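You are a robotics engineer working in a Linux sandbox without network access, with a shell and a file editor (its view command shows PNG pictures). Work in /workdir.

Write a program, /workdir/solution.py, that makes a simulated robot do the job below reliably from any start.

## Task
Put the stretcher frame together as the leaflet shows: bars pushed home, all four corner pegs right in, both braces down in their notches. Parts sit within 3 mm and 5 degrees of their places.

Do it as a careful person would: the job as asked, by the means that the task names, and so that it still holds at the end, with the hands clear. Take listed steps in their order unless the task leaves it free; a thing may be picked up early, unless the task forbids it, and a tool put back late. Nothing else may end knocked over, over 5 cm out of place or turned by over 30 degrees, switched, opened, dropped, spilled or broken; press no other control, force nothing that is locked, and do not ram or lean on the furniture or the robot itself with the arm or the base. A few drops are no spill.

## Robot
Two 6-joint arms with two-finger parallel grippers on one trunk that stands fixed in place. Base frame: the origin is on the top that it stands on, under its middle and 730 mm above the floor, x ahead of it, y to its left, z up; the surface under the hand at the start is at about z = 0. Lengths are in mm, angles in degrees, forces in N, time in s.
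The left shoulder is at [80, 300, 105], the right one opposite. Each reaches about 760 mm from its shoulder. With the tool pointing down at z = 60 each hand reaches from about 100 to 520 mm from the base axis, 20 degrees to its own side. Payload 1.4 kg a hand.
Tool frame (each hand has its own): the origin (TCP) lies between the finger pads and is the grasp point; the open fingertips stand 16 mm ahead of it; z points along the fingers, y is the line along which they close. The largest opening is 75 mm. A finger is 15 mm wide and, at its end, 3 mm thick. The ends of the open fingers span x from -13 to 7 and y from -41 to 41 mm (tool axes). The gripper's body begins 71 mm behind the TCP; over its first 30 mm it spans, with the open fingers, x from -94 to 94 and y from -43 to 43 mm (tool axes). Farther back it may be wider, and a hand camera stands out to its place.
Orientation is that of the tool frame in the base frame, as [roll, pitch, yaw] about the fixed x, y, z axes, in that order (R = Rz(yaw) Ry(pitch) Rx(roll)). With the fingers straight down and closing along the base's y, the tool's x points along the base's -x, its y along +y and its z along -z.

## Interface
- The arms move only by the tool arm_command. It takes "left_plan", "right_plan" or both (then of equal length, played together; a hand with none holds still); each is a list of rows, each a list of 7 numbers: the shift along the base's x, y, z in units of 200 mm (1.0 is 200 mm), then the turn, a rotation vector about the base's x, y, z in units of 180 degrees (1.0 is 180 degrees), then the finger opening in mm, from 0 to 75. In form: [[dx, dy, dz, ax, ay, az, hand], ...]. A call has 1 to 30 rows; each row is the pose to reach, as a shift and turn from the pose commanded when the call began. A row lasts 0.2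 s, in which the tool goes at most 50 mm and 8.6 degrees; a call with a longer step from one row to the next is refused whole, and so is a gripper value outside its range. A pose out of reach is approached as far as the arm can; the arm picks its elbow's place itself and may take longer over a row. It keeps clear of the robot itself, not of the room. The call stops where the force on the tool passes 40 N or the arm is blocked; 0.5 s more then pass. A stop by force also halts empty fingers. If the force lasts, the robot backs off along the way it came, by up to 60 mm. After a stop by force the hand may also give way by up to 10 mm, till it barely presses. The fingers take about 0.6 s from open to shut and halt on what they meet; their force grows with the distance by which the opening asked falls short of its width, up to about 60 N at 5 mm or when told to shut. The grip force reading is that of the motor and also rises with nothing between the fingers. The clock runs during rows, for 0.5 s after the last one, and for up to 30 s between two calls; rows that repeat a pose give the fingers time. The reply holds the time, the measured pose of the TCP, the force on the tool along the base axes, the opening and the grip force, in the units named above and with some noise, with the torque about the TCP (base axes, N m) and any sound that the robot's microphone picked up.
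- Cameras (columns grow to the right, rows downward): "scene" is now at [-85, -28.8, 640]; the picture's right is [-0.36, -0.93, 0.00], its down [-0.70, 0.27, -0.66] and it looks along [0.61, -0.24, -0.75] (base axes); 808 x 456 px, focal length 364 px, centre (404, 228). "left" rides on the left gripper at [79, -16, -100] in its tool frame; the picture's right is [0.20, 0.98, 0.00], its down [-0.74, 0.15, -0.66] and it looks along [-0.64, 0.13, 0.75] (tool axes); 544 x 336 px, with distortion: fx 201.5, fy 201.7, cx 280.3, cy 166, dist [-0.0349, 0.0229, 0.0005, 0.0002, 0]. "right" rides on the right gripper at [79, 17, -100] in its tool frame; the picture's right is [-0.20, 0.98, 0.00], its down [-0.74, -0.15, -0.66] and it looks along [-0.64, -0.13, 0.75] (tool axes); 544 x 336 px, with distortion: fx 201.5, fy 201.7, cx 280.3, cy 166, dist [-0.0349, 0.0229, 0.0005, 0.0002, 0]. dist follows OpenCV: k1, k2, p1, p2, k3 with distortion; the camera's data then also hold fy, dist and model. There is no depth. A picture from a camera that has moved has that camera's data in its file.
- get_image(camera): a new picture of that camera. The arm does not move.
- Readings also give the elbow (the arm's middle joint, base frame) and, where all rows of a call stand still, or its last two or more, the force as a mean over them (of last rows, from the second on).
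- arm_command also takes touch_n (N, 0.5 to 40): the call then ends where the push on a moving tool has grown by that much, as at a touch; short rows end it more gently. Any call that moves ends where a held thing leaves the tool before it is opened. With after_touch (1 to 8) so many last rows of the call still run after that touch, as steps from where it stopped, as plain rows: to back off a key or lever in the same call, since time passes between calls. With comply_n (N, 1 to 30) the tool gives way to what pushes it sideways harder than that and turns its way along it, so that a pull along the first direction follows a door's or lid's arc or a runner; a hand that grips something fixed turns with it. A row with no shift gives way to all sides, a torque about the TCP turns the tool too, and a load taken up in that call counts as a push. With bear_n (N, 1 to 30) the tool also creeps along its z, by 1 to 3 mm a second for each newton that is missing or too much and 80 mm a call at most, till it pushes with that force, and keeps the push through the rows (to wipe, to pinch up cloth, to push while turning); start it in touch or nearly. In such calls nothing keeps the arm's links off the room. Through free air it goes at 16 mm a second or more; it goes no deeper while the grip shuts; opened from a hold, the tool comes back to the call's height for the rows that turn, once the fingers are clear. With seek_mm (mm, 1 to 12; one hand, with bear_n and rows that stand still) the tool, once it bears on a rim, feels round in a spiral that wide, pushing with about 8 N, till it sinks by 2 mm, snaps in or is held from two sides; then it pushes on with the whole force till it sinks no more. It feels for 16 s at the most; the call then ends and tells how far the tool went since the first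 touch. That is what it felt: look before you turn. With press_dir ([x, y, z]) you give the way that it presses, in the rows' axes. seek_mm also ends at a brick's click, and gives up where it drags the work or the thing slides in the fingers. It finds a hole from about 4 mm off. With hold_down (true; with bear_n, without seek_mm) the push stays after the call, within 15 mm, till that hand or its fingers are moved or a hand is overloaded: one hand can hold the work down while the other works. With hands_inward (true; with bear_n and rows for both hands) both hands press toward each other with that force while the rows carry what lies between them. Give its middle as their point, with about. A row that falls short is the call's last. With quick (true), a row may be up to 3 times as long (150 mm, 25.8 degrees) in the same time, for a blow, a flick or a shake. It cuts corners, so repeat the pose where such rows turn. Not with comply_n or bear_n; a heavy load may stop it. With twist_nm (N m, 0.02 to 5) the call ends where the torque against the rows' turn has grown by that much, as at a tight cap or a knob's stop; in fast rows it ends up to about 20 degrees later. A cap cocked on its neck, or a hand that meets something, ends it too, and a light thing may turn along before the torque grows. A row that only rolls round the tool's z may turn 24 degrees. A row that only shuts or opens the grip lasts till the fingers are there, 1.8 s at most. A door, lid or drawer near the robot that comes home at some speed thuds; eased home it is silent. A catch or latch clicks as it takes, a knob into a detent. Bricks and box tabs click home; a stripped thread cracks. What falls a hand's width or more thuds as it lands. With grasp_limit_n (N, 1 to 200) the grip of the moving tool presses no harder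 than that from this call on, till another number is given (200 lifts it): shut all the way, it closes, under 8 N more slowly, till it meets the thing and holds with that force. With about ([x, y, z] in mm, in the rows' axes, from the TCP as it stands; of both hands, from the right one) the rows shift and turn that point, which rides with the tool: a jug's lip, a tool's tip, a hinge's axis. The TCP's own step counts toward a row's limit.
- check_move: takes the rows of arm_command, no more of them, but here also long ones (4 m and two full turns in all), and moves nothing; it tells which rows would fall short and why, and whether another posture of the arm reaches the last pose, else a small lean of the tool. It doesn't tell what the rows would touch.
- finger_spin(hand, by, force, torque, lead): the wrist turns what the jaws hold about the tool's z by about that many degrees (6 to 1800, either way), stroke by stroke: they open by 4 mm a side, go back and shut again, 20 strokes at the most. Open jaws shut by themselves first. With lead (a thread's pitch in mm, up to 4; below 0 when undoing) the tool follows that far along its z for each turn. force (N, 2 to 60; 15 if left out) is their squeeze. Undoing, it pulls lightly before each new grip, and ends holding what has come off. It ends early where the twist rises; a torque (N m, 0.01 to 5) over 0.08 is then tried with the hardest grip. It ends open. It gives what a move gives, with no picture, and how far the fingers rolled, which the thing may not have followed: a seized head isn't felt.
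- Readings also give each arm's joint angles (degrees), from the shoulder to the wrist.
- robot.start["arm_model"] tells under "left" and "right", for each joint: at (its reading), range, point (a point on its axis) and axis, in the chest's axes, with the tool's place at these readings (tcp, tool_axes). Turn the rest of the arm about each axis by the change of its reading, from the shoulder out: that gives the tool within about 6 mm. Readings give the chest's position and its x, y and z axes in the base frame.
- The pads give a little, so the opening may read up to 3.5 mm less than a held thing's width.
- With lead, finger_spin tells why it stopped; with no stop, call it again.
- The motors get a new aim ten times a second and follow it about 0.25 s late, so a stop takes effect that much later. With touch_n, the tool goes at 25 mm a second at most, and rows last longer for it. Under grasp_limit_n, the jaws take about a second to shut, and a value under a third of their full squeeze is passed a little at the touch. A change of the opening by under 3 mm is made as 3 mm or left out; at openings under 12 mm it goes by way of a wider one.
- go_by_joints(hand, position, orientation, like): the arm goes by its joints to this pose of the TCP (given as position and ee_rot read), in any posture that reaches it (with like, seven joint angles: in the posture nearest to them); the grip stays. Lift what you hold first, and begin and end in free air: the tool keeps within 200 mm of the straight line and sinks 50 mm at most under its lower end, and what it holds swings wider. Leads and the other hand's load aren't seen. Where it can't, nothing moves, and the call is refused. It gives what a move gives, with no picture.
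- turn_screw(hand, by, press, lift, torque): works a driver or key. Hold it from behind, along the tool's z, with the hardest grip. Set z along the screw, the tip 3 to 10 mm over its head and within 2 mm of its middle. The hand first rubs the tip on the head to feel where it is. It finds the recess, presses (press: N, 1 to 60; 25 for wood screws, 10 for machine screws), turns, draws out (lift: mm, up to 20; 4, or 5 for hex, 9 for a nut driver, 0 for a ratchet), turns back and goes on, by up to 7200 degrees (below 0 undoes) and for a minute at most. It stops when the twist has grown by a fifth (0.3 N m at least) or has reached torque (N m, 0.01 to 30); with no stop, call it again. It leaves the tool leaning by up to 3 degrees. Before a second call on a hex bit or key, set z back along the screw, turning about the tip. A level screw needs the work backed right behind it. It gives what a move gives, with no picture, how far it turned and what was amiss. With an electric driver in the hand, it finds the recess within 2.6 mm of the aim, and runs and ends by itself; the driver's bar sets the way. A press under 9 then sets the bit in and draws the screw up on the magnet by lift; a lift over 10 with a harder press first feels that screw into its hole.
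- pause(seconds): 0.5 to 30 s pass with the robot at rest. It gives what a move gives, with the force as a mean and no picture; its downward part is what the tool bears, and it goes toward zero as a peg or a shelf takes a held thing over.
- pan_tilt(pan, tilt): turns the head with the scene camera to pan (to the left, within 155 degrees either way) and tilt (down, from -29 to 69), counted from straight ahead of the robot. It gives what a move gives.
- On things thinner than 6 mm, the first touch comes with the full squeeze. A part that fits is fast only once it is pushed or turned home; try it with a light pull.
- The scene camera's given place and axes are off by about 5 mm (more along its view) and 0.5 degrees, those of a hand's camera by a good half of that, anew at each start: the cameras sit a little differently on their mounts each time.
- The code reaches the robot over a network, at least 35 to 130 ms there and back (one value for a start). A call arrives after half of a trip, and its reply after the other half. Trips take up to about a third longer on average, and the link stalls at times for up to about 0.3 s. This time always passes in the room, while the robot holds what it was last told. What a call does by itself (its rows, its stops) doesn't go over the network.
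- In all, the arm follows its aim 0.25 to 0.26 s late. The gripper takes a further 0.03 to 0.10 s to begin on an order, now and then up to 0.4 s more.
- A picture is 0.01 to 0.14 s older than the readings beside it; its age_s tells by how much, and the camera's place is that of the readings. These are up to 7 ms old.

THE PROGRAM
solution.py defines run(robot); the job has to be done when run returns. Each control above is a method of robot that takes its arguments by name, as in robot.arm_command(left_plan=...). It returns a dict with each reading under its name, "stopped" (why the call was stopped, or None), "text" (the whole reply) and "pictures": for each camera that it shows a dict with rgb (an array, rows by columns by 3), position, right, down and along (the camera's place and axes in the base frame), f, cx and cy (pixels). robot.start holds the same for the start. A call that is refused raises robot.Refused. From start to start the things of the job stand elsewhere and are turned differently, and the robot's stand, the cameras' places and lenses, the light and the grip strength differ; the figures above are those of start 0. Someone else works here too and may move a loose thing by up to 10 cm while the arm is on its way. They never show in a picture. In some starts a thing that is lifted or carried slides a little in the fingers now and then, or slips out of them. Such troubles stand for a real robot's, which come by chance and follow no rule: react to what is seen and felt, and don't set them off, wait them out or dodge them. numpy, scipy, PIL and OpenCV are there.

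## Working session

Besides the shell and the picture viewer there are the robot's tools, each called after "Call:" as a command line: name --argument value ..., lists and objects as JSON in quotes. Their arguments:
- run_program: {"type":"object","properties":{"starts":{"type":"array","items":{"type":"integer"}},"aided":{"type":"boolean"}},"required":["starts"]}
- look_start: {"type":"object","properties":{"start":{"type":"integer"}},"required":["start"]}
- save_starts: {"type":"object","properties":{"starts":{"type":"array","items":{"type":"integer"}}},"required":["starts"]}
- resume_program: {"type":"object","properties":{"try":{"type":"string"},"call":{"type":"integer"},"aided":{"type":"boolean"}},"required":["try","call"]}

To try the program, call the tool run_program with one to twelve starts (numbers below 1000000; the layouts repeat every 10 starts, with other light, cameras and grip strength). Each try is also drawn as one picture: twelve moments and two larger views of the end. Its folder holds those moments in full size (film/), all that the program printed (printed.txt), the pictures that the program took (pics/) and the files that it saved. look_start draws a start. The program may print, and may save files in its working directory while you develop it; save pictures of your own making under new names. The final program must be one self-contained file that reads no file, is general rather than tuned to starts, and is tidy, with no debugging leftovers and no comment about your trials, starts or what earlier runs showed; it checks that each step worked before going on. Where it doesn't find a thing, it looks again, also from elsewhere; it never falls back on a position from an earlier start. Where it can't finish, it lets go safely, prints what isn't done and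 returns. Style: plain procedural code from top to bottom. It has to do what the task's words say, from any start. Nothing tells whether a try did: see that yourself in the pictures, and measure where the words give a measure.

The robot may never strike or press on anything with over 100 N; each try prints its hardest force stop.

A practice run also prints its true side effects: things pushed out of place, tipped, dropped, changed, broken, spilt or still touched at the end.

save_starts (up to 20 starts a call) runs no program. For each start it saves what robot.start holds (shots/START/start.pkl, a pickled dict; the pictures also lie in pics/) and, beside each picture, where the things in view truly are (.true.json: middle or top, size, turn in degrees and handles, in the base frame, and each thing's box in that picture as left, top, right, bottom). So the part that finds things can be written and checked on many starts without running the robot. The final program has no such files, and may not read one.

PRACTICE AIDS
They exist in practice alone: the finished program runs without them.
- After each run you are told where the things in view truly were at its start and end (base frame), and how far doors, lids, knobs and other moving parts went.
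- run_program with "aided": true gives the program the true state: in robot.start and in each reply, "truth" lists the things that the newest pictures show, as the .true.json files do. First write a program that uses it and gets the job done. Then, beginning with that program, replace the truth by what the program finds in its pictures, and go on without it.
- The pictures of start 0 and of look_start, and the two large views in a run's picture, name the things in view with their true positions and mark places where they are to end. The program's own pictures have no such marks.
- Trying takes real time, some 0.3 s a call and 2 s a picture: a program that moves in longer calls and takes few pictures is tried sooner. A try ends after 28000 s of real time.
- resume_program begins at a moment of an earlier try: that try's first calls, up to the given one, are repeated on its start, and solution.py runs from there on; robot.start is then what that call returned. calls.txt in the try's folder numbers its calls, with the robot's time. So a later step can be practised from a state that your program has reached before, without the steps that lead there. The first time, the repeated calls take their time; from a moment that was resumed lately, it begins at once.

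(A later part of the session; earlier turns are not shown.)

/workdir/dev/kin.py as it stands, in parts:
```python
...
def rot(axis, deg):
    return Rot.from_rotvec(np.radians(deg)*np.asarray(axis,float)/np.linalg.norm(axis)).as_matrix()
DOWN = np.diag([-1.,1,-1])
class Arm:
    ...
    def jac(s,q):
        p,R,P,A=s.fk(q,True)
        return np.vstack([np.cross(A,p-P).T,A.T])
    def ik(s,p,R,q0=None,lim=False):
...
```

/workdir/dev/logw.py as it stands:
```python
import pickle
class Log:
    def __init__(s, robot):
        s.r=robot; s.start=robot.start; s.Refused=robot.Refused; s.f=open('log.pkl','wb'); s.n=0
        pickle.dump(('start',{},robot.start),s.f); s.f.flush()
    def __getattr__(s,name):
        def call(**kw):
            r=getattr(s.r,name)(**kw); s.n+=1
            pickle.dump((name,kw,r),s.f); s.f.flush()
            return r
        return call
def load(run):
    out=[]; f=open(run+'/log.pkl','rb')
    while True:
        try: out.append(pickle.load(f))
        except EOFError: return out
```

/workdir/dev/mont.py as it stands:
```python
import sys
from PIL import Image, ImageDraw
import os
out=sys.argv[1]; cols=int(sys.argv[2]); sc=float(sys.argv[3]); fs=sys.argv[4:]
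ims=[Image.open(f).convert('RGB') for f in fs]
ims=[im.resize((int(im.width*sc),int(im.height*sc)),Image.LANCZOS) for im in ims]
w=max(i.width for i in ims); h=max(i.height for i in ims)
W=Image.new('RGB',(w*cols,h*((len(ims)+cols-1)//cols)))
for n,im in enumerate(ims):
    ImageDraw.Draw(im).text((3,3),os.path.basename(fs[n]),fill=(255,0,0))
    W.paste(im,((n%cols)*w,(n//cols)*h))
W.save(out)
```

```bash
cd /workdir; head -90 runs/005_start4/printed.txt | cut -c1-260; tail -12 runs/005_start4/printed.txt | cut -c1-400
```

```text
go 1.0 [-13.48  16.01  94.23  69.76  89.99 -13.48] [-13.6  17.5  93.   72.2  89.7 -11.6] [ 0.12 -1.49  1.23 -2.44  0.29 -1.88] [345.5, -377.3, 89.1] [6.9, -1.7, 2.2] [0.08, 0.04, -0.06]
pause 2.5 [-13.48  16.01  94.23  69.76  89.99 -13.48] [-13.7  17.5  93.3  70.6  89.7 -12.9] [ 0.22 -1.49  0.93 -0.84  0.29 -0.58] [350.3, -379.8, 87.2] [7.4, -2.4, 2.3] [0.05, 0.09, -0.05]
pause 4.1 [-13.48  16.01  94.23  69.76  89.99 -13.48] [-13.7  17.4  93.3  70.6  89.7 -12.9] [ 0.22 -1.39  0.93 -0.84  0.29 -0.58] [350.1, -379.8, 87.1] [7.9, -2.1, 2.4] [0.01, 0.1, -0.07]
st 4.8 [-13.23  16.26  94.48  70.26  90.49 -12.48] [-13.6  17.4  93.6  70.7  89.8 -12.8] [ 0.37 -1.14  0.88 -0.44  0.69  0.32] [348.8, -379.2, 86.3] [5.8, -2.2, 1.7] [0.05, 0.02, 0.03]
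st 5.6 [-12.98  16.51  94.73  70.76  90.99 -11.48] [-13.6  17.5  93.7  70.8  90.1 -12.5] [ 0.62 -0.99  1.03 -0.04  0.89  1.02] [347.5, -379.2, 85.5] [4.8, -2.2, 1.2] [0.07, -0.03, 0.05]
st 6.3 [-12.73  16.76  94.98  71.26  91.49 -10.48] [-13.4  17.5  94.   70.9  90.7 -11.5] [ 0.67 -0.74  0.98  0.36  0.79  1.02] [345.8, -379.1, 85.2] [4.3, -2.6, 2.1] [0.05, -0.1, 0.09]
st 7.1 [-12.48  17.01  95.23  71.76  91.99  -9.48] [-13.   17.5  94.7  70.9  91.1 -10.4] [ 0.52 -0.49  0.53  0.86  0.89  0.92] [342.4, -377.0, 82.3] [4.3, -3.6, 1.5] [0.07, -0.11, 0.05]
st 7.8 [-12.23  17.26  95.48  72.26  92.49  -8.48] [-12.7  17.5  94.8  71.3  91.8  -9.2] [ 0.47 -0.24  0.68  0.96  0.69  0.72] [340.7, -375.6, 82.8] [2.7, -2.3, 1.7] [0.06, -0.08, 0.09]
st 8.6 [-11.98  17.51  95.73  72.76  92.99  -7.48] [-12.6  17.5  95.   71.8  92.3  -8.3] [0.62 0.01 0.73 0.96 0.69 0.82] [337.3, -375.2, 82.5] [1.4, -1.5, 0.8] [0.06, -0.09, 0.06]
st 9.3 [-11.73  17.76  95.98  73.26  93.49  -6.48] [-12.4  17.5  95.3  72.3  92.7  -7.5] [0.67 0.26 0.68 0.96 0.79 1.02] [334.3, -374.1, 82.1] [2.5, -1.9, 1.9] [0.06, -0.1, 0.06]
st 10.4 [-11.48  18.01  96.23  73.76  93.99  -5.48] [-12.1  17.5  95.6  72.7  93.3  -6.6] [0.62 0.51 0.63 1.06 0.69 1.12] [331.2, -373.3, 81.8] [3.3, -2.3, 1.0] [0.07, -0.12, 0.08]
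st 11.1 [-11.23  18.26  96.48  74.26  94.49  -4.48] [-12.   17.6  95.8  73.2  93.7  -5.7] [0.77 0.66 0.68 1.06 0.79 1.22] [328.2, -372.3, 81.5] [0.7, -1.1, 2.4] [0.07, -0.03, 0.08]
st 11.9 [-10.98  18.51  96.73  74.76  94.99  -3.48] [-11.6  17.6  96.2  73.6  94.2  -4.5] [0.62 0.91 0.53 1.16 0.79 1.02] [325.0, -370.5, 80.8] [0.7, -1.1, 1.1] [0.05, -0.1, 0.06]
st 12.7 [-10.73  18.76  96.98  75.26  95.49  -2.48] [-11.5  17.7  96.3  74.3  94.6  -3.6] [0.77 1.06 0.68 0.96 0.89 1.12] [321.9, -369.5, 81.1] [-0.9, -1.4, 2.2] [0.09, -0.1, 0.02]
st 13.5 [-10.48  19.01  97.23  75.76  95.99  -1.48] [-11.1  17.8  96.5  74.8  95.1  -2.4] [0.62 1.21 0.73 0.96 0.89 0.92] [319.1, -367.9, 80.9] [-0.5, -1.6, 1.7] [0.1, -0.09, 0.04]
pause 15.0 [-10.48  19.01  97.23  75.76  95.99  -1.48] [-11.   17.9  96.5  75.   95.3  -2.2] [0.52 1.11 0.73 0.76 0.69 0.72] [318.8, -367.7, 80.8] [-0.9, -0.7, 2.4] [0.07, -0.11, 0.03]
st 15.8 [-10.73  18.76  96.98  75.26  95.49  -2.48] [-11.   17.9  96.5  74.9  95.2  -2.3] [ 0.27  0.86  0.48  0.36  0.29 -0.18] [318.9, -367.6, 80.8] [-0.1, -0.9, 2.0] [0.02, -0.03, -0.01]
st 16.5 [-10.98  18.51  96.73  74.76  94.99  -3.48] [-11.1  17.9  96.5  74.9  95.2  -2.4] [ 0.12  0.61  0.23 -0.14 -0.21 -1.08] [318.9, -367.7, 80.7] [-2.1, 0.5, 0.0] [-0.05, -0.03, -0.04]
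st 17.3 [-11.23  18.26  96.48  74.26  94.49  -4.48] [-11.2  17.9  96.5  74.9  95.1  -3.4] [-0.03  0.36 -0.02 -0.64 -0.61 -1.08] [318.8, -368.8, 80.7] [-2.2, 0.3, 0.1] [-0.1, 0.08, -0.07]
st 18.0 [-11.48  18.01  96.23  73.76  93.99  -5.48] [-11.3  17.8  96.5  74.8  94.7  -4.5] [-0.18  0.21 -0.27 -1.04 -0.71 -0.98] [319.0, -368.9, 80.7] [-1.9, 0.2, 0.0] [-0.1, 0.07, -0.03]
st 18.8 [-11.73  17.76  95.98  73.26  93.49  -6.48] [-11.4  17.8  96.5  74.6  94.4  -5.3] [-0.33 -0.04 -0.52 -1.34 -0.91 -1.18] [320.0, -369.4, 80.2] [-3.8, 0.6, -1.6] [-0.06, 0.07, -0.06]
st 19.5 [-11.98  17.51  95.73  72.76  92.99  -7.48] [-11.4  17.8  96.2  74.1  93.7  -6.4] [-0.58 -0.29 -0.47 -1.34 -0.71 -1.08] [323.3, -369.0, 80.3] [-4.0, 1.4, -3.1] [-0.07, 0.11, -0.05]
st 20.2 [-12.23  17.26  95.48  72.26  92.49  -8.48] [-11.7  17.8  96.2  73.4  93.1  -7.7] [-0.53 -0.54 -0.72 -1.14 -0.61 -0.78] [326.0, -370.5, 79.3] [-1.8, 2.1, -2.7] [-0.07, 0.08, -0.09]
st 21.0 [-12.48  17.01  95.23  71.76  91.99  -9.48] [-11.8  17.8  95.9  72.8  92.7  -8.4] [-0.68 -0.79 -0.67 -1.04 -0.71 -1.08] [330.0, -371.0, 79.7] [-0.5, 1.8, -2.0] [-0.04, 0.1, -0.03]
st 21.7 [-12.73  16.76  94.98  71.26  91.49 -10.48] [-12.1  17.8  95.8  72.5  92.3  -9.5] [-0.63 -1.04 -0.82 -1.24 -0.81 -0.98] [331.6, -372.5, 79.7] [-0.9, 1.5, -2.1] [-0.05, 0.12, -0.07]
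st 22.5 [-12.98  16.51  94.73  70.76  90.99 -11.48] [-12.4  17.7  95.8  71.8  91.8 -10.3] [-0.58 -1.19 -1.07 -1.04 -0.81 -1.18] [334.3, -373.6, 78.9] [-0.6, 1.4, -3.2] [-0.07, 0.13, -0.09]
st 23.2 [-13.23  16.26  94.48  70.26  90.49 -12.48] [-12.6  17.7  94.9  71.6  91.3 -11.5] [-0.63 -1.44 -0.42 -1.34 -0.81 -0.98] [339.1, -375.1, 81.3] [-0.4, 1.2, -2.6] [-0.07, 0.07, -0.08]
st 24.0 [-13.48  16.01  94.23  69.76  89.99 -13.48] [-12.9  17.5  94.9  70.7  90.8 -12.6] [-0.58 -1.49 -0.67 -0.94 -0.81 -0.88] [343.0, -376.8, 81.3] [2.1, 1.0, -2.5] [-0.01, 0.11, -0.05]
st 24.7 [-13.73  15.76  93.98  69.26  89.49 -14.48] [-13.2  17.3  94.9  70.2  90.4 -13.4] [-0.53 -1.54 -0.92 -0.94 -0.91 -1.08] [344.9, -378.3, 81.7] [0.9, 1.1, -4.3] [-0.05, 0.1, -0.07]
st 25.5 [-13.98  15.51  93.73  68.76  88.99 -15.48] [-13.5  17.   94.8  69.8  89.9 -14.4] [-0.48 -1.49 -1.07 -1.04 -0.91 -1.08] [347.0, -379.4, 83.0] [-0.2, 1.2, -3.0] [-0.04, 0.06, -0.05]
st 26.3 [-14.23  15.26  93.48  68.26  88.49 -16.48] [-13.6  17.   94.2  69.5  89.3 -15.4] [-0.63 -1.74 -0.72 -1.24 -0.81 -1.08] [351.0, -380.2, 85.1] [0.6, 1.3, -3.2] [-0.06, 0.12, -0.06]
st 27.0 [-14.48  15.01  93.23  67.76  87.99 -17.48] [-14.1  16.6  94.1  68.9  88.7 -16.8] [-0.38 -1.59 -0.87 -1.14 -0.71 -0.68] [354.0, -383.0, 86.5] [0.9, 1.3, -3.5] [-0.03, 0.1, -0.08]
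st 27.8 [-14.73  14.76  92.98  67.26  87.49 -18.48] [-14.1  16.3  93.9  68.5  88.5 -17.7] [-0.63 -1.54 -0.92 -1.24 -1.01 -0.78] [356.9, -384.1, 88.7] [0.7, 1.7, -3.9] [-0.06, 0.1, -0.09]
st 28.5 [-14.98  14.51  92.73  66.76  86.99 -19.48] [-14.6  15.7  93.8  67.7  87.9 -18.8] [-0.38 -1.19 -1.07 -0.94 -0.91 -0.68] [360.4, -386.8, 91.8] [2.1, 0.7, -1.4] [-0.07, 0.09, -0.08]
st 29.3 [-15.23  14.26  92.48  66.26  86.49 -20.48] [-14.7  15.5  93.8  67.3  87.5 -19.7] [-0.53 -1.24 -1.32 -1.04 -1.01 -0.78] [362.4, -387.2, 92.3] [0.5, 2.0, -3.1] [-0.06, 0.1, -0.07]
st 30.2 [-15.48  14.01  92.23  65.76  85.99 -21.48] [-14.9  15.2  93.4  66.5  87.  -20.7] [-0.58 -1.19 -1.17 -0.74 -1.01 -0.78] [367.0, -388.4, 95.0] [1.2, 1.8, -2.8] [-0.02, 0.1, -0.05]
st 31.0 [-15.73  13.76  91.98  65.26  85.49 -22.48] [-15.2  15.2  93.4  66.1  86.6 -21.6] [-0.53 -1.44 -1.42 -0.84 -1.11 -0.88] [368.8, -390.2, 94.9] [0.4, 1.2, -3.1] [-0.05, 0.15, -0.06]
st 31.7 [-15.98  13.51  91.73  64.76  84.99 -23.48] [-15.5  14.9  93.2  65.5  85.7 -22.6] [-0.48 -1.39 -1.47 -0.74 -0.71 -0.88] [373.1, -391.7, 96.6] [1.2, 0.8, -3.9] [-0.03, 0.13, -0.04]
pause 33.3 [-15.98  13.51  91.73  64.76  84.99 -23.48] [-15.5  14.9  93.1  65.4  85.6 -22.7] [-0.48 -1.39 -1.37 -0.64 -0.61 -0.78] [373.6, -391.7, 96.8] [0.8, 0.4, -3.4] [-0.04, 0.1, -0.1]
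st 34.0 [-15.73  13.76  91.98  65.26  85.49 -22.48] [-15.5  14.9  93.1  65.4  85.7 -22.7] [-0.23 -1.14 -1.12 -0.14 -0.21  0.22] [373.6, -391.8, 96.9] [-1.2, 0.9, -3.4] [0.01, 0.02, 0.05]
st 34.8 [-15.48  14.01  92.23  65.76  85.99 -21.48] [-15.4  14.9  93.1  65.4  85.8 -22.3] [-0.08 -0.89 -0.87  0.36  0.19  0.82] [373.5, -390.5, 97.0] [0.5, -0.7, -1.3] [0.02, -0.03, 0.1]
st 35.5 [-15.23  14.26  92.48  66.26  86.49 -20.48] [-15.2  15.   93.1  65.5  85.9 -21.4] [-0.03 -0.74 -0.62  0.76  0.59  0.92] [373.2, -389.5, 97.0] [-1.3, -0.9, -3.4] [0.01, -0.12, 0.08]
st 36.3 [-14.98  14.51  92.73  66.76  86.99 -19.48] [-15.2  15.   93.1  65.9  86.2 -20.3] [ 0.22 -0.49 -0.37  0.86  0.79  0.82] [371.5, -389.0, 97.0] [-2.4, 0.0, -2.4] [0.02, -0.11, 0.07]
st 37.0 [-14.73  14.76  92.98  67.26  87.49 -18.48] [-15.2  15.   93.1  66.1  86.6 -19.7] [ 0.47 -0.24 -0.12  1.16  0.89  1.22] [370.5, -389.2, 97.3] [2.8, -1.3, -0.9] [0.0, -0.11, 0.07]
st 37.8 [-14.48  15.01  93.23  67.76  87.99 -17.48] [-14.9  15.   93.1  66.7  87.3 -18.5] [0.42 0.01 0.13 1.06 0.69 1.02] [367.8, -388.2, 97.5] [0.7, -1.7, 0.4] [0.03, -0.09, 0.1]
st 38.5 [-14.23  15.26  93.48  68.26  88.49 -16.48] [-14.7  15.   93.1  67.7  87.7 -17.4] [0.47 0.26 0.38 0.56 0.79 0.92] [363.8, -386.4, 97.8] [-2.7, -1.1, -0.4] [0.07, -0.08, 0.08]
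st 39.3 [-13.98  15.51  93.73  68.76  88.99 -15.48] [-14.3  15.   93.1  68.1  88.3 -16.2] [0.32 0.51 0.63 0.66 0.69 0.72] [362.2, -384.3, 98.0] [-0.9, -1.4, 0.6] [0.02, -0.14, 0.1]
st 40.0 [-13.73  15.76  93.98  69.26  89.49 -14.48] [-14.1  15.1  93.1  68.4  88.7 -15.3] [0.37 0.66 0.88 0.86 0.79 0.82] [360.6, -383.3, 97.9] [-0.8, -1.9, 2.3] [0.04, -0.12, 0.06]
st 40.9 [-13.48  16.01  94.23  69.76  89.99 -13.48] [-14.   15.1  93.3  68.9  89.1 -14.3] [0.52 0.91 0.93 0.86 0.89 0.82] [357.9, -383.1, 97.5] [-1.3, -1.8, 2.1] [0.03, -0.11, 0.1]
st 41.6 [-13.23  16.26  94.48  70.26  90.49 -12.48] [-13.8  15.2  93.4  69.5  89.5 -13.3] [0.57 1.06 1.08 0.76 0.99 0.82] [354.7, -381.2, 96.6] [-0.4, -1.4, 2.9] [0.04, -0.07, 0.05]
st 42.4 [-12.98  16.51  94.73  70.76  90.99 -11.48] [-13.4  15.4  93.8  70.   90.3 -12.3] [0.42 1.11 0.93 0.76 0.69 0.82] [351.1, -379.9, 95.1] [0.2, -2.2, 3.0] [0.02, -0.1, 0.09]
st 43.2 [-12.73  16.76  94.98  71.26  91.49 -10.48] [-13.1  15.8  94.   70.5  90.8 -11.2] [0.37 0.96 0.98 0.76 0.69 0.72] [348.4, -378.4, 92.8] [0.4, -1.7, 2.5] [0.03, -0.09, 0.03]
st 44.0 [-12.48  17.01  95.23  71.76  91.99  -9.48] [-13.   15.8  94.5  70.8  91.4 -10.3] [0.52 1.21 0.73 0.96 0.59 0.82] [344.2, -378.1, 91.0] [-0.4, -2.0, 1.2] [0.03, -0.11, 0.08]
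st 44.8 [-12.23  17.26  95.48  72.26  92.49  -8.48] [-13.   16.4  94.5  71.7  91.5  -9.5] [0.77 0.86 0.98 0.56 0.99 1.02] [340.6, -376.6, 89.1] [-1.5, -0.6, 1.5] [0.08, -0.11, 0.04]
st 45.7 [-11.98  17.51  95.73  72.76  92.99  -7.48] [-12.7  16.8  94.7  72.1  92.2  -8.7] [0.72 0.71 1.03 0.66 0.79 1.22] [338.0, -376.0, 87.3] [-1.9, -1.6, 1.4] [0.04, -0.11, 0.1]
st 46.5 [-11.73  17.76  95.98  73.26  93.49  -6.48] [-12.5  16.8  94.9  72.4  92.7  -7.4] [0.77 0.96 1.08 0.86 0.79 0.92] [336.2, -375.0, 86.9] [0.8, -1.5, 3.1] [0.06, -0.11, 0.08]
st 47.2 [-11.48  18.01  96.23  73.76  93.99  -5.48] [-12.2  17.   95.1  72.8  93.2  -6.5] [0.72 1.01 1.13 0.96 0.79 1.02] [333.2, -373.2, 85.3] [-0.4, -1.0, 2.5] [0.08, -0.09, 0.1]
st 48.0 [-11.23  18.26  96.48  74.26  94.49  -4.48] [-11.8  17.4  95.3  73.3  93.6  -5.4] [0.57 0.86 1.18 0.96 0.89 0.92] [330.3, -371.5, 84.0] [-0.6, -1.6, 2.2] [0.06, -0.1, 0.06]
st 48.7 [-10.98  18.51  96.73  74.76  94.99  -3.48] [-11.6  17.7  95.4  73.9  94.2  -4.5] [0.62 0.81 1.33 0.86 0.79 1.02] [327.6, -370.8, 83.0] [0.0, -2.3, 2.3] [0.04, -0.11, 0.05]
st 50.3 [-15.98  13.51  91.73  64.76  84.99 -23.48] [-15.3  14.6  93.2  65.9  86.4 -21.8] [-0.68 -1.09 -1.47 -1.14 -1.41 -1.68] [370.9, -391.4, 98.6] [0.2, 1.5, -3.5] [-0.08, 0.09, -0.04]
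pause 51.8 [-15.98  13.51  91.73  64.76  84.99 -23.48] [-15.4  14.5  93.2  65.6  85.9 -22.7] [-0.58 -0.99 -1.47 -0.84 -0.91 -0.78] [372.4, -391.2, 98.8] [0.3, 2.3, -3.5] [-0.04, 0.11, -0.06]
st 53.4 [-10.98  18.51  96.73  74.76  94.99  -3.48] [-11.1  17.6  96.   73.4  93.8  -4.9] [0.12 0.91 0.73 1.36 1.19 1.42] [327.6, -367.8, 81.1] [-0.6, -1.2, 1.5] [0.07, -0.09, 0.07]
pause 54.9 [-10.98  18.51  96.73  74.76  94.99  -3.48] [-11.1  17.6  96.   73.7  94.5  -3.9] [0.12 0.91 0.73 1.06 0.49 0.42] [326.0, -368.1, 81.4] [-1.0, -0.8, 1.7] [0.06, -0.12, 0.05]
st 56.5 [-15.98  13.51  91.73  64.76  84.99 -23.48] [-15.3  14.8  92.9  66.   86.5 -21.6] [-0.68 -1.29 -1.17 -1.24 -1.51 -1.88] [371.5, -391.2, 98.7] [1.1, 1.3, -3.0] [-0.03, 0.11, -0.06]
pause 58.0 [-15.98  13.51  91.73  64.76  84.99 -23.48] [-15.4  14.6  92.9  65.5  85.9 -22.4] [-0.58 -1.09 -1.17 -0.74 -0.91 -1.08] [374.4, -391.5, 99.9] [2.5, 0.1, -3.3] [-0.06, 0.12, -0.05]
st 59.6 [-10.98  18.51  96.73  74.76  94.99  -3.48] [-11.8  17.6  95.7  73.7  93.7  -5.4] [0.82 0.91 1.03 1.06 1.29 1.92] [327.1, -371.0, 82.3] [-0.2, -1.1, 2.8] [0.05, -0.08, 0.08]
pause 61.1 [-10.98  18.51  96.73  74.76  94.99  -3.48] [-11.8  17.7  95.7  74.   94.2  -4.4] [0.82 0.81 1.03 0.76 0.79 0.92] [325.7, -371.2, 82.5] [-0.2, -1.1, 2.3] [0.1, -0.13, 0.07]
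st 62.7 [-15.98  13.51  91.73  64.76  84.99 -23.48] [-15.4  14.9  92.5  66.2  86.5 -21.7] [-0.58 -1.39 -0.77 -1.44 -1.51 -1.78] [372.6, -392.6, 100.2] [0.5, 1.2, -3.2] [-0.02, 0.14, -0.08]
pause 64.2 [-15.98  13.51  91.73  64.76  84.99 -23.48] [-15.5  14.9  92.4  65.9  85.9 -22.6] [-0.48 -1.39 -0.67 -1.14 -0.91 -0.88] [374.4, -392.5, 100.5] [0.9, 1.9, -2.8] [-0.04, 0.11, -0.06]
st 65.8 [-10.98  18.51  96.73  74.76  94.99  -3.48] [-11.4  17.7  95.6  73.6  93.9  -5.2] [0.42 0.81 1.13 1.16 1.09 1.72] [328.3, -369.5, 82.2] [0.8, -1.2, 1.8] [0.06, -0.12, 0.06]
pause 67.3 [-10.98  18.51  96.73  74.76  94.99  -3.48] [-11.3  17.8  95.6  74.1  94.4  -4.2] [0.32 0.71 1.13 0.66 0.59 0.72] [325.8, -369.7, 82.6] [-1.5, -1.2, 0.9] [0.06, -0.08, 0.04]
st 72.8 [-15.98  13.51  91.73  64.76  84.99 -23.48] [-15.3  14.9  93.   65.7  85.9 -22.5] [-0.68 -1.39 -1.27 -0.94 -0.91 -0.98] [373.1, -390.9, 97.5] [0.5, 1.4, -3.5] [-0.04, 0.11, -0.09]
pause 74.4 [-15.98  13.51  91.73  64.76  84.99 -23.48] [-15.4  14.9  93.   65.6  85.7 -22.8] [-0.58 -1.39 -1.27 -0.84 -0.71 -0.68] [373.5, -390.8, 97.8] [1.6, 1.2, -3.6] [-0.03, 0.14, -0.08]
st 80.0 [-10.98  18.51  96.73  74.76  94.99  -3.48] [-11.5  17.7  95.7  73.8  94.2  -4.3] [0.52 0.81 1.03 0.96 0.79 0.82] [326.9, -370.0, 82.0] [-0.4, -0.4, 2.4] [0.05, -0.09, 0.03]
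pause 81.5 [-10.98  18.51  96.73  74.76  94.99  -3.48] [-11.5  17.8  95.7  74.   94.3  -4.2] [0.52 0.71 1.03 0.76 0.69 0.72] [325.9, -369.9, 81.8] [-0.8, -0.6, 2.0] [0.06, -0.14, 0.09]
st 82.2 [-10.91  18.59  96.81  74.91  95.14  -3.18] [-11.5  17.8  95.7  74.   94.3  -4.2] [0.59 0.79 1.11 0.91 0.84 1.02] [325.8, -369.8, 81.7] [-1.1, -0.6, 2.5] [0.09, -0.12, 0.07]
st 83.0 [-10.83  18.66  96.88  75.06  95.29  -2.88] [-11.2  18.   95.7  74.2  94.6  -3.5] [0.37 0.66 1.18 0.86 0.69 0.62] [325.1, -368.6, 81.5] [0.1, -2.0, 1.8] [0.04, -0.08, 0.03]
st 83.8 [-10.76  18.74  96.96  75.21  95.44  -2.58] [-11.1  18.   95.8  74.4  94.7  -3. ] [0.34 0.74 1.16 0.81 0.74 0.42] [324.2, -368.1, 81.5] [-1.1, -0.6, 2.5] [0.06, -0.06, 0.07]
st 84.6 [-10.68  18.81  97.03  75.36  95.59  -2.28] [-11.1  18.1  95.8  74.6  94.7  -3. ] [0.42 0.71 1.23 0.76 0.89 0.72] [323.5, -368.1, 81.2] [0.2, -0.8, 2.5] [0.08, -0.1, 0.01]
st 85.4 [-10.61  18.89  97.11  75.51  95.74  -1.98] [-11.1  18.2  95.9  74.8  95.   -2.5] [0.49 0.69 1.21 0.71 0.74 0.52] [321.8, -368.0, 80.7] [-0.9, -2.0, 1.3] [0.06, -0.11, 0.09]
st 86.2 [-10.53  18.96  97.18  75.66  95.89  -1.68] [-11.1  18.2  96.   74.9  95.   -2.5] [0.57 0.76 1.18 0.76 0.89 0.82] [321.4, -367.9, 80.7] [-0.3, -1.9, 1.8] [0.08, -0.11, 0.06]
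st 87.1 [-10.46  19.04  97.26  75.81  96.04  -1.38] [-10.9  18.2  96.1  75.   95.4  -1.9] [0.44 0.84 1.16 0.81 0.64 0.52] [320.2, -367.7, 80.5] [-0.1, -1.8, 2.7] [0.06, -0.09, 0.08]
st 87.8 [-10.38  19.11  97.33  75.96  96.19  -1.08] [-10.9  18.2  96.2  75.   95.4  -1.9] [0.52 0.91 1.13 0.96 0.79 0.82] [319.2, -367.6, 80.2] [0.3, -0.1, 2.4] [0.05, -0.09, 0.07]
st 88.6 [-10.31  19.19  97.41  76.11  96.34  -0.78] [-10.7  18.3  96.4  75.2  95.7  -1.2] [0.39 0.89 1.01 0.91 0.64 0.42] [318.2, -366.2, 79.5] [-0.5, -1.7, 1.9] [0.06, -0.15, 0.05]
st 89.3 [-10.23  19.26  97.48  76.26  96.49  -0.48] [-10.6  18.3  96.4  75.4  95.7  -1.1] [0.37 0.96 1.08 0.86 0.79 0.62] [317.5, -365.9, 79.7] [0.1, -1.7, 1.9] [0.06, -0.11, 0.04]
st 90.1 [-10.16  19.34  97.56  76.41  96.64  -0.18] [-10.6  18.4  96.5  75.5  95.8  -1. ] [0.44 0.94 1.06 0.91 0.84 0.82] [316.8, -365.9, 79.4] [-0.1, -1.5, 2.2] [0.07, -0.1, 0.08]
st 90.9 [-10.08  19.41  97.63  76.56  96.79   0.12] [-10.5  18.5  96.5  75.8  96.   -0.5] [0.42 0.91 1.13 0.76 0.79 0.62] [315.8, -365.4, 79.2] [0.9, -2.1, 2.3] [0.04, -0.13, 0.07]
go 91.7 [-13.48  16.01  94.23  69.76  89.99 -13.48] [-13.   17.7  95.2  71.6  91.8 -10.7] [-0.48 -1.69 -0.97 -1.84 -1.81 -2.78] [337.3, -377.7, 80.5] [0.8, -0.8, -3.4] [0.0, 0.07, -0.05]
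{'stopped': None, 'text': 'taken', 'taken': '', 'pictures': {'right': {'position': array([ 269.3, -357.9,  185.5]), 'right': array([ 0.23,  0.97, -0.03]), 'down': array([ 0.78, -0.17,  0.61]), 'along': array([ 0.58, -0.16, -0.8 ]), 'f': 201.5, 'cx': 280.3, 'cy
        [171, 171, 170],
        ...,
        [ 38,  80, 133],
        [ 36,  78, 132],
        [ 36,  75, 129]],

       [[133, 133, 123],
        [132, 130, 120],
        [132, 130, 119],
        ...,
        [ 43,  83, 138],
        [ 39,  79, 133],
        [ 42,  80, 134]]], shape=(336, 544, 3), dtype=uint8)}}}
```

```bash
cd /workdir; cat > dev/t3.py <<'EOF'
import sys,re
sys.path.insert(0,'dev')
from kin import *; from logw import *
np.set_printoptions(precision=3,suppress=True,linewidth=200)
L=load('runs/005_start4'); A=Arm(L[0][2],'right')
E=[];T=[];D=[]
for n,kw,r in L[1:-1]:
    if n=='go_by_joints':
        p=np.array(kw['position']); R=Rot.from_euler('xyz',kw['orientation'],degrees=True).as_matrix()
    if n=='arm_command':
        row=np.array(kw['right_plan'][-1]); p=p+row[:3]*200; R=Rot.from_rotvec(row[3:6]*np.pi).as_matrix()@R
    qm=np.array(r['right_joint angles'])[A.idx]
    qc=A.ik(p,R,qm)[0]
    q2=A.ik(np.array(r['right_position']),Rot.from_euler('xyz',r['right_ee_rot'],degrees=True).as_matrix(),qm)[0]
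    J=A.jac(qm); J[:3]/=1000
    T.append(J.T@np.r_[r['right_ft_force'],r['right_moment']]); E.append(qc-qm); D.append(q2-qm)
E=np.array(E);T=np.array(T);D=np.array(D)
for j in range(6):
    c=np.polyfit(np.radians(E[:,j]),T[:,j],1); print(j,c,np.std(T[:,j]-np.polyval(c,np.radians(E[:,j]))))
print(D.mean(0),D.std(0))
print(L[5][2]['text'])
EOF
python3 dev/t3.py
```

```text
0 [-32.501  -0.022] 0.18175874422240546
1 [-34.527  -0.068] 0.4548991529140043
2 [-40.451   0.022] 0.5983072508719647
3 [ 2.801 -0.1  ] 0.48675226121307485
4 [10.444  0.028] 0.10721348917549864
5 [-5.901 -0.031] 0.06127512284668315
[-0.007 -0.009  0.008 -0.001 -0.015 -0.024] [0.037 0.046 0.053 0.041 0.039 0.039]
time: 5.6
left_position: [398.3, 292.3, 112.7]
left_ee_rot: [-179.0, -0.5, -179.6]
left_ft_force: [0.5, -0.3, -0.3]
left_moment: [0.01, 0.0, 0.02]
left_opening: 74.9
left_grip_force: 0.0
left_joint angles: [0.7, 25.1, 0.0, 76.7, 78.6, 89.0, 1.1]
left_elbow: [192.0, 298.1, 343.9]
right_position: [347.5, -379.2, 85.5]
right_ee_rot: [179.6, -1.9, 179.0]
right_ft_force: [4.8, -2.2, 1.2]
right_moment: [0.07, -0.03, 0.05]
right_opening: 74.9
right_grip_force: 0.1
right_joint angles: [-13.6, 17.5, 0.0, 93.7, 70.8, 90.1, -12.5]
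right_elbow: [156.1, -322.9, 357.0]
right joints allow a turn about the tool's z of: [130.0, -110.0]
chest position: [-0.0, -0.1, 105.1]
chest axes: [[1.0, 0.0, 0.0], [0.0, 1.0, 0.0], [0.0, 0.0, 1.0]]
head pan, tilt: [-23.9, 49.9]
```

```bash
cd /workdir; cat dev/kin.py dev/logw.py > solution.py; cat >> solution.py <<'EOF'

def run(robot):
    robot=Log(robot)
    np.set_printoptions(precision=1,suppress=True,linewidth=200)
    arms={h:Arm(robot.start,h) for h in ('left','right')}
    st={}
    def show(h,r,tag):
        qm=np.array(r[h+'_joint angles'])[arms[h].idx]
        print(tag,r['time'],r['stopped'],st[h][0],r[h+'_position'],arms[h].ik(*st[h],qm)[0]-qm,r[h+'_ft_force'],r[h+'_opening'],r[h+'_grip_force'])
    def go(h,p,R):
        r=robot.go_by_joints(hand=h,position=list(map(float,p)),orientation=list(map(float,Rot.from_matrix(R).as_euler('xyz',degrees=True))))
        st[h]=(np.array(p,float),R)
    def mv(h,d,op,n=5,hold=3,quiet=False):
        rows=[[*(np.array(d)*min(1,(i+1)/n)/200).tolist(),0,0,0,op] for i in range(n+hold)]
        r=robot.arm_command(**{h+'_plan':rows}); st[h]=(st[h][0]+d,st[h][1])
        if not quiet: show(h,r,'mv')
    R=rot([0,0,1],90)@DOWN
    go('right',[250,-260,80],R)
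    mv('right',[0,0,-45],75); robot.get_image(camera='right')
    mv('right',[0,0,0],0); robot.get_image(camera='right')
    mv('right',[0,0,20],0); mv('right',[0,0,20],0); robot.get_image(camera='right');robot.get_image(camera='scene')
    mv('right',[0,0,-40],0); mv('right',[0,0,0],75); mv('right',[0,0,50],75)
    go('right',[350,-300,60],DOWN)
    mv('right',[0,0,0],0); mv('right',[0,0,-25],0)
    for i in range(6): mv('right',[0,0,-7],0)
    mv('right',[0,0,80],0)
    go('left',[335,140,90],DOWN)
    mv('left',[0,0,0],0); mv('left',[0,0,-45],0); robot.get_image(camera='left')
    for i in range(7): mv('left',[0,-12,0],0)
    robot.get_image(camera='left')
    mv('left',[0,60,40],0)
    robot.get_image(camera='scene')
EOF
```

```text
(no output)
```

Call:
run_program --starts '[4]'

```text
start 4: the program ran to its end; ended at 62 s after 36 calls; force stops 0; side effects: none; picture: runs/006_start4/film.png
truly, at the start (base frame, mm): long stretcher bar middle [250.0, -305.0, 23.0], turned 90.0 degrees; long stretcher bar middle [375.0, -680.0, 23.0], turned -179.0 degrees; short stretcher bar middle [385.0, -530.0, 23.0], turned 88.0 degrees; short stretcher bar middle [365.0, -80.0, 23.0], turned 92.0 degrees; short cross brace middle [375.0, -605.0, 18.0], turned 180.0 degrees; long cross brace middle [375.0, -5.0, 18.0], turned 180.0 degrees; corner peg middle [460.0, 80.0, 32.0], turned 90.0 degrees; corner peg middle [410.0, 80.0, 32.0], turned 90.0 degrees; corner peg middle [360.0, 80.0, 32.0], turned 90.0 degrees; corner peg middle [310.0, 80.0, 32.0], turned 90.0 degrees; work board middle [375.0, -305.0, 6.0], turned 90.0 degrees; peg holder middle [385.0, 80.0, 24.0], turned 90.0 degrees
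truly, at the end (base frame, mm): long stretcher bar middle [247.0, -305.0, 23.0], turned 90.0 degrees; long stretcher bar middle [375.0, -680.0, 23.0], turned -179.0 degrees; short stretcher bar middle [385.0, -530.0, 23.0], turned 88.0 degrees; short stretcher bar middle [365.0, -80.0, 23.0], turned 92.0 degrees; short cross brace middle [375.0, -605.0, 18.0], turned 180.0 degrees; long cross brace middle [375.0, -5.0, 18.0], turned 180.0 degrees; corner peg middle [460.0, 73.0, 32.0], turned 106.0 degrees; corner peg middle [412.0, 59.0, 32.0], turned 105.0 degrees; corner peg middle [365.0, 47.0, 32.0], turned 104.0 degrees; corner peg middle [316.0, 35.0, 32.0], turned 104.0 degrees; work board middle [375.0, -305.0, 6.0], turned 90.0 degrees; peg holder middle [388.0, 53.0, 24.0], turned 105.0 degrees
  1.5  0.6 -0.4] [0.6, -1.3, -5.5] 35.3 58.4
mv 12.6 None [ 250. -260.   35.] [249.0, -259.1, 40.0] [ 0.   0.3  1.  -1.6  0.6 -0.4] [1.2, -1.4, 3.8] 35.3 59.0
mv 15.3 None [ 250. -260.   35.] [248.7, -259.2, 40.1] [ 0.2  0.4  1.1 -1.7  0.7 -0.4] [-0.3, -0.5, -0.1] 74.9 0.0
mv 17.5 None [ 250. -260.   85.] [246.3, -260.1, 79.0] [ 0.1 -0.5 -1.   0.5  0.5 -0.4] [0.6, -0.3, -4.0] 74.9 0.1
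mv 21.2 None [ 350. -300.   60.] [344.3, -299.9, 60.3] [ 0.1  0.7 -1.  -0.2  0.3  0.7] [-6.0, 0.4, -2.4] 0.0 44.5
mv 23.4 None [ 350. -300.   35.] [352.0, -299.4, 43.8] [-0.   1.   0.9 -1.   0.3  0.6] [0.7, -0.1, 2.0] 0.0 45.6
mv 25.5 None [ 350. -300.   28.] [352.6, -299.7, 36.9] [-0.   1.   1.  -1.1  0.3  0.6] [1.1, 0.4, 3.7] 0.0 44.2
mv 27.7 None [ 350. -300.   21.] [352.5, -300.0, 29.4] [ 0.1  1.   0.9 -0.9  0.3  0.6] [-0.4, -0.1, 3.5] 0.0 44.8
mv 29.8 None [ 350. -300.   14.] [352.0, -299.7, 26.9] [-0.   1.5  1.3 -1.8  0.3  0.6] [2.4, -0.8, 7.5] 0.0 45.4
mv 32.0 None [ 350. -300.    7.] [352.1, -299.8, 26.6] [-0.   2.2  2.1 -3.3  0.3  0.6] [1.9, -0.2, 11.4] 0.0 45.6
mv 34.1 None [ 350. -300.    0.] [352.0, -299.5, 26.3] [-0.   2.7  3.  -4.8  0.3  0.6] [3.6, -0.4, 16.6] 0.0 44.4
mv 36.3 None [ 350. -300.   -7.] [352.0, -299.9, 26.0] [ 0.1  3.6  3.6 -6.   0.3  0.6] [3.8, -1.4, 21.7] 0.0 45.3
mv 38.5 None [ 350. -300.   73.] [347.2, -299.3, 63.6] [-0.1 -1.2 -0.9  0.6  0.3  0.6] [0.4, 0.0, -3.3] 0.0 45.1
mv 42.0 None [335. 140.  90.] [332.9, 137.1, 85.7] [-0.4 -1.3  0.6 -0.6  0.7  0.7] [7.1, -4.6, 1.8] 0.0 45.7
mv 44.2 None [335. 140.  45.] [335.1, 136.1, 50.6] [-0.4  0.4  0.8 -0.7  0.7  0.6] [2.2, -1.3, 2.2] 0.0 45.3
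mv 46.4 None [335. 128.  45.] [331.9, 131.1, 49.2] [ 0.4  1.2 -0.8 -0.2  0.7  0.8] [-3.9, 4.5, -0.5] 0.0 45.3
mv 48.5 None [335. 116.  45.] [333.2, 119.5, 47.0] [ 0.6  1.  -1.   0.2  0.7  1. ] [-6.4, 4.7, -0.8] 0.0 45.2
mv 50.7 None [335. 104.  45.] [332.5, 107.2, 47.2] [ 0.5  1.4 -1.5  0.7  0.7  0.9] [-6.4, 5.5, -1.6] 0.0 45.3
mv 52.8 None [335.  92.  45.] [333.1, 97.9, 47.7] [ 0.6  1.4 -1.4  0.2  0.1  1. ] [-5.5, 5.8, -1.3] 0.0 45.8
mv 55.0 None [335.  80.  45.] [333.7, 88.7, 49.7] [ 0.8  1.5 -1.1 -0.4 -0.2  1.3] [-5.9, 5.9, 0.0] 0.0 45.3
mv 57.1 None [335.  68.  45.] [333.0, 78.0, 49.7] [ 0.7  1.7 -1.5 -0.3 -0.5  1.1] [-4.5, 6.8, 0.4] 0.0 45.6
mv 59.3 None [335.  56.  45.] [335.0, 65.5, 49.8] [ 0.8  1.6 -1.2 -0.3 -0.6  1.2] [-5.9, 6.5, -0.1] 0.0 45.4
mv 61.5 None [335. 116.  85.] [340.7, 112.2, 79.9] [-0.3 -1.3  0.8  0.8 -0.7 -0.8] [6.0, -4.4, 0.8] 0.0 45.2
```

```bash
cd /workdir; head -6 runs/006_start4/printed.txt; P=runs/006_start4/pics; python3 dev/mont.py tmp/m0.png 3 1.0 $(ls $P/*right.png | tail -n +2) $(ls $P/*left.png | tail -n +2)
```

```text
mv 3.5 None [ 250. -260.   35.] [249.5, -258.9, 40.3] [ 0.2  0.9  0.7 -1.1  0.6 -0.7] [0.5, -1.4, 3.4] 74.9 0.0
mv 6.0 None [ 250. -260.   35.] [249.8, -258.9, 39.6] [ 0.2  0.7  0.7 -0.9  0.6 -0.4] [0.3, -1.1, 4.4] 35.3 58.8
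mv 8.2 None [ 250. -260.   55.] [246.2, -260.7, 46.3] [ 0.2 -0.8 -1.4  1.2  0.6 -0.4] [-0.4, -2.1, -5.4] 35.3 59.0
mv 10.3 None [ 250. -260.   75.] [247.3, -259.6, 64.5] [ 0.1 -1.3 -1.4  1.5  0.6 -0.4] [0.6, -1.3, -5.5] 35.3 58.4
mv 12.6 None [ 250. -260.   35.] [249.0, -259.1, 40.0] [ 0.   0.3  1.  -1.6  0.6 -0.4] [1.2, -1.4, 3.8] 35.3 59.0
mv 15.3 None [ 250. -260.   35.] [248.7, -259.2, 40.1] [ 0.2  0.4  1.1 -1.7  0.7 -0.4] [-0.3, -0.5, -0.1] 74.9 0.0
```

View /workdir/tmp/m0.png

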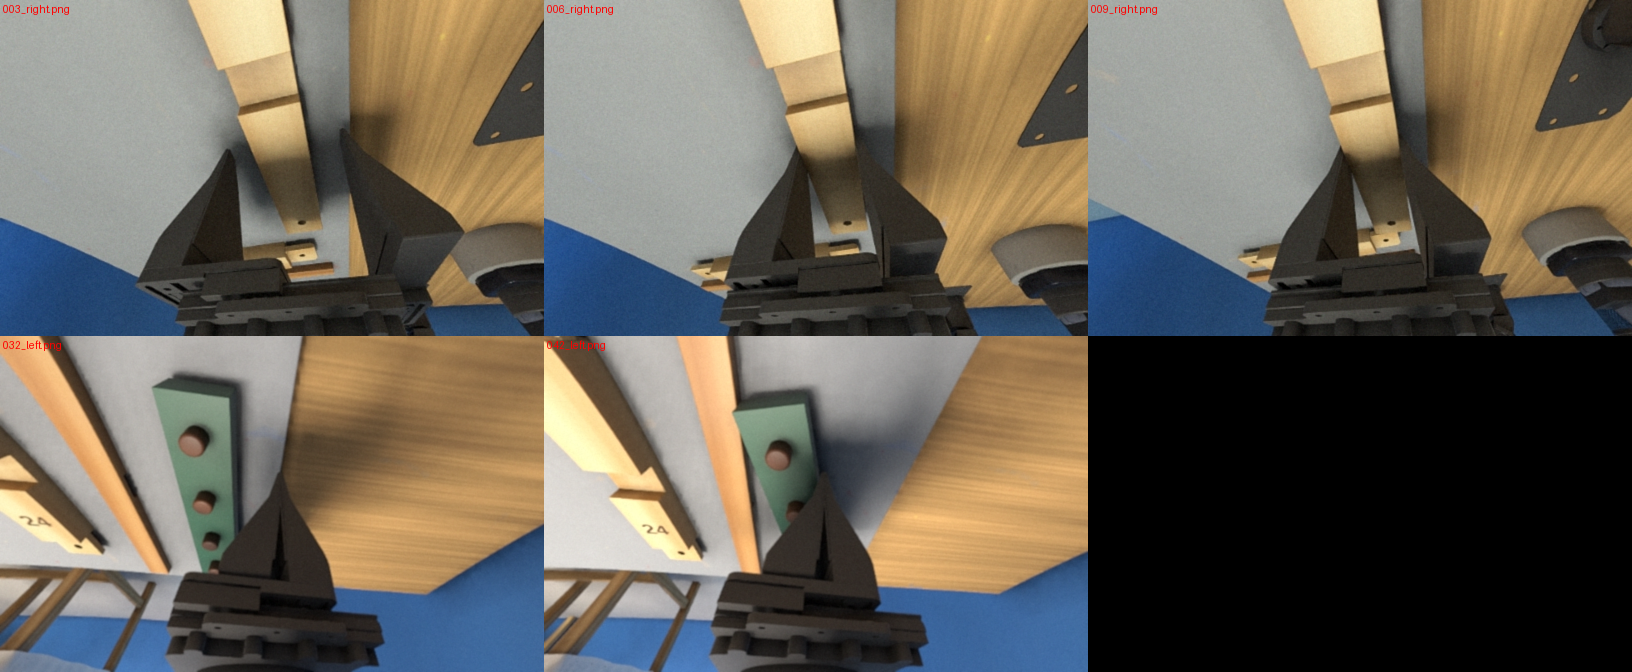

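```bash
cd /workdir; cat dev/kin.py dev/logw.py > solution.py; cat >> solution.py <<'EOF'

def run(robot):
    robot=Log(robot)
    arms={h:Arm(robot.start,h) for h in ('left','right')}
    st={}
    def go(h,p,yaw,tilt=0):
        R=rot([0,0,1],yaw)@rot([0,1,0],-tilt)@DOWN
        try:
            r=robot.go_by_joints(hand=h,position=list(map(float,p)),orientation=list(map(float,Rot.from_matrix(R).as_euler('xyz',degrees=True))))
        except robot.Refused as e:
            print('refused',p,yaw,tilt); return
        robot.pause(seconds=0.6); robot.get_image(camera=h)
    go('right',[380,-300,60],0)
    for op in (55,36,15,0,75):
        robot.arm_command(right_plan=[[0,0,0,0,0,0,op]]*6,left_plan=[[0,0,0,0,0,0,op]]*6); robot.get_image(camera='right'); robot.get_image(camera='left')
    for p,yaw,tilt in [((260,-420,62),0,0),((270,-420,62),0,25),((270,-305,62),0,20),((270,-190,62),0,25),((250,-190,62),-60,0),((260,-190,62),60,0),
        ((300,-80,62),0,0),((310,-80,62),20,25),((370,-80,62),70,20),((370,-5,55),60,25),((300,-20,62),30,10),((330,70,75),45,25),((400,70,75),45,30),((440,-80,62),60,15),
        ((300,-530,62),0,0),((310,-530,62),-20,25),((380,-530,62),-70,15),((380,-605,55),-60,20),((280,-680,62),-30,15),((380,-680,62),-70,25),((470,-530,62),-70,20),
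        ((400,-400,120),0,0),((330,-200,150),0,0),((300,-300,150),90,0),((300,-300,150),-90,0),((450,-300,62),90,0),((450,-300,62),-90,0),((450,-170,62),0,10),((450,-440,62),0,10),((260,-300,62),0,0)]:
        go('right',p,yaw,tilt)
    for p,yaw,tilt in [((330,90,75),0,0),((400,90,75),-30,10),((450,80,75),-30,20),((300,-10,75),-50,10),((300,-90,75),-50,20)]:
        go('left',p,yaw,tilt)
EOF
```

```text
(no output)
```

Call:
run_program --starts '[4,18]'

```text
start 4: the program ran to its end; ended at 95 s after 123 calls; force stops 0; side effects: none; picture: runs/007_start4/film.png
truly, at the start (base frame, mm): long stretcher bar middle [250.0, -305.0, 23.0], turned 90.0 degrees; long stretcher bar middle [375.0, -680.0, 23.0], turned -179.0 degrees; short stretcher bar middle [385.0, -530.0, 23.0], turned 88.0 degrees; short stretcher bar middle [365.0, -80.0, 23.0], turned 92.0 degrees; short cross brace middle [375.0, -605.0, 18.0], turned 180.0 degrees; long cross brace middle [375.0, -5.0, 18.0], turned 180.0 degrees; corner peg middle [460.0, 80.0, 32.0], turned 90.0 degrees; corner peg middle [410.0, 80.0, 32.0], turned 90.0 degrees; corner peg middle [360.0, 80.0, 32.0], turned 90.0 degrees; corner peg middle [310.0, 80.0, 32.0], turned 90.0 degrees; work board middle [375.0, -305.0, 6.0], turned 90.0 degrees; peg holder middle [385.0, 80.0, 24.0], turned 90.0 degrees
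truly, at the end (base frame, mm): long stretcher bar middle [250.0, -305.0, 23.0], turned 90.0 degrees; long stretcher bar middle [375.0, -680.0, 23.0], turned -179.0 degrees; short stretcher bar middle [373.0, -560.0, 23.0], turned 85.0 degrees; short stretcher bar middle [365.0, -80.0, 23.0], turned 92.0 degrees; short cross brace middle [375.0, -605.0, 18.0], turned 180.0 degrees; long cross brace middle [375.0, -5.0, 18.0], turned 180.0 degrees; corner peg middle [410.0, 80.0, 32.0], turned 90.0 degrees; corner peg middle [360.0, 80.0, 32.0], turned 90.0 degrees; corner peg middle [310.0, 80.0, 32.0], turned 90.0 degrees; work board middle [375.0, -305.0, 6.0], turned 90.0 degrees; peg holder middle [385.0, 80.0, 24.0], turned 90.0 degrees; leaflet middle [23.0, -642.0, 133.0], turned 96.0 degrees

start 18: the program ran to its end; ended at 102 s after 123 calls; force stops 0; side effects: none; picture: runs/007_start18/film.png
truly, at the start (base frame, mm): long stretcher bar middle [296.0, -297.0, 23.0], turned 90.0 degrees; long stretcher bar middle [424.0, -671.0, 23.0], turned -179.0 degrees; short stretcher bar middle [433.0, -521.0, 23.0], turned 88.0 degrees; short stretcher bar middle [410.0, -71.0, 23.0], turned 92.0 degrees; short cross brace middle [424.0, -596.0, 18.0], turned -180.0 degrees; long cross brace middle [419.0, 4.0, 18.0], turned -180.0 degrees; corner peg middle [503.0, 89.0, 32.0], turned 90.0 degrees; corner peg middle [453.0, 89.0, 32.0], turned 90.0 degrees; corner peg middle [403.0, 89.0, 32.0], turned 90.0 degrees; corner peg middle [353.0, 88.0, 32.0], turned 90.0 degrees; leaflet middle [65.0, -634.0, 133.0], turned 94.0 degrees; peg holder middle [428.0, 89.0, 24.0], turned 90.0 degrees; work board middle [421.0, -296.0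, 6.0], turned 90.0 degrees; tape measure middle [-145.0, -885.0, 33.0], turned -70.0 degrees
truly, at the end (base frame, mm): long stretcher bar middle [296.0, -297.0, 23.0], turned 90.0 degrees; long stretcher bar middle [424.0, -671.0, 23.0], turned -179.0 degrees; short stretcher bar middle [421.0, -551.0, 23.0], turned 100.0 degrees; short stretcher bar middle [410.0, -71.0, 23.0], turned 92.0 degrees; short cross brace middle [423.0, -601.0, 18.0], turned -176.0 degrees; long cross brace middle [419.0, 4.0, 18.0], turned -180.0 degrees; corner peg middle [403.0, 89.0, 32.0], turned 90.0 degrees; corner peg middle [353.0, 88.0, 32.0], turned 90.0 degrees; work board middle [421.0, -296.0, 6.0], turned 90.0 degrees; peg holder middle [428.0, 89.0, 24.0], turned 90.0 degrees; leaflet middle [65.0, -634.0, 133.0], turned 94.0 degrees
```

```bash
cd /workdir; P=runs/007_start18/pics; ls $P | grep png | head -16 | tr '\n' ' '; cat > dev/grid.py <<'EOF'
import sys,cv2,numpy as np
def grid(f,x0,y0,x1,y1,s,gam=0.55):
    im=cv2.imread(f)[y0:y1,x0:x1]; im=(255*(im/255.)**gam).astype(np.uint8)
    im=cv2.resize(im,None,fx=s,fy=s,interpolation=cv2.INTER_CUBIC)
    for x in range(-(-x0//20)*20,x1,20):
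        X=int((x-x0+.5)*s); cv2.line(im,(X,0),(X,8),(0,0,255)); cv2.putText(im,str(x),(X-10,20),0,.35,(0,0,255))
        for y in range(-(-y0//20)*20,y1,20): cv2.circle(im,(X,int((y-y0+.5)*s)),1,(0,0,255),-1)
    for y in range(-(-y0//20)*20,y1,20): cv2.putText(im,str(y),(0,int((y-y0+.5)*s)+4),0,.35,(0,0,255))
    return im
if __name__=='__main__':
    a=sys.argv
    cv2.imwrite(a[1],np.vstack([grid(f,*map(int,a[2:7])) for f in a[7:]]))
EOF
F=($(ls $P/*right.png)); python3 dev/grid.py tmp/m0.png 110 110 470 336 4 ${F[6]} ${F[4]}
```

```text
000_left.png 000_right.png 000_scene.png 003_right.png 005_right.png 006_left.png 009_right.png 010_left.png 012_right.png 013_left.png 016_right.png 017_left.png 019_right.png 020_left.png 023_right.png 027_right.png 
```

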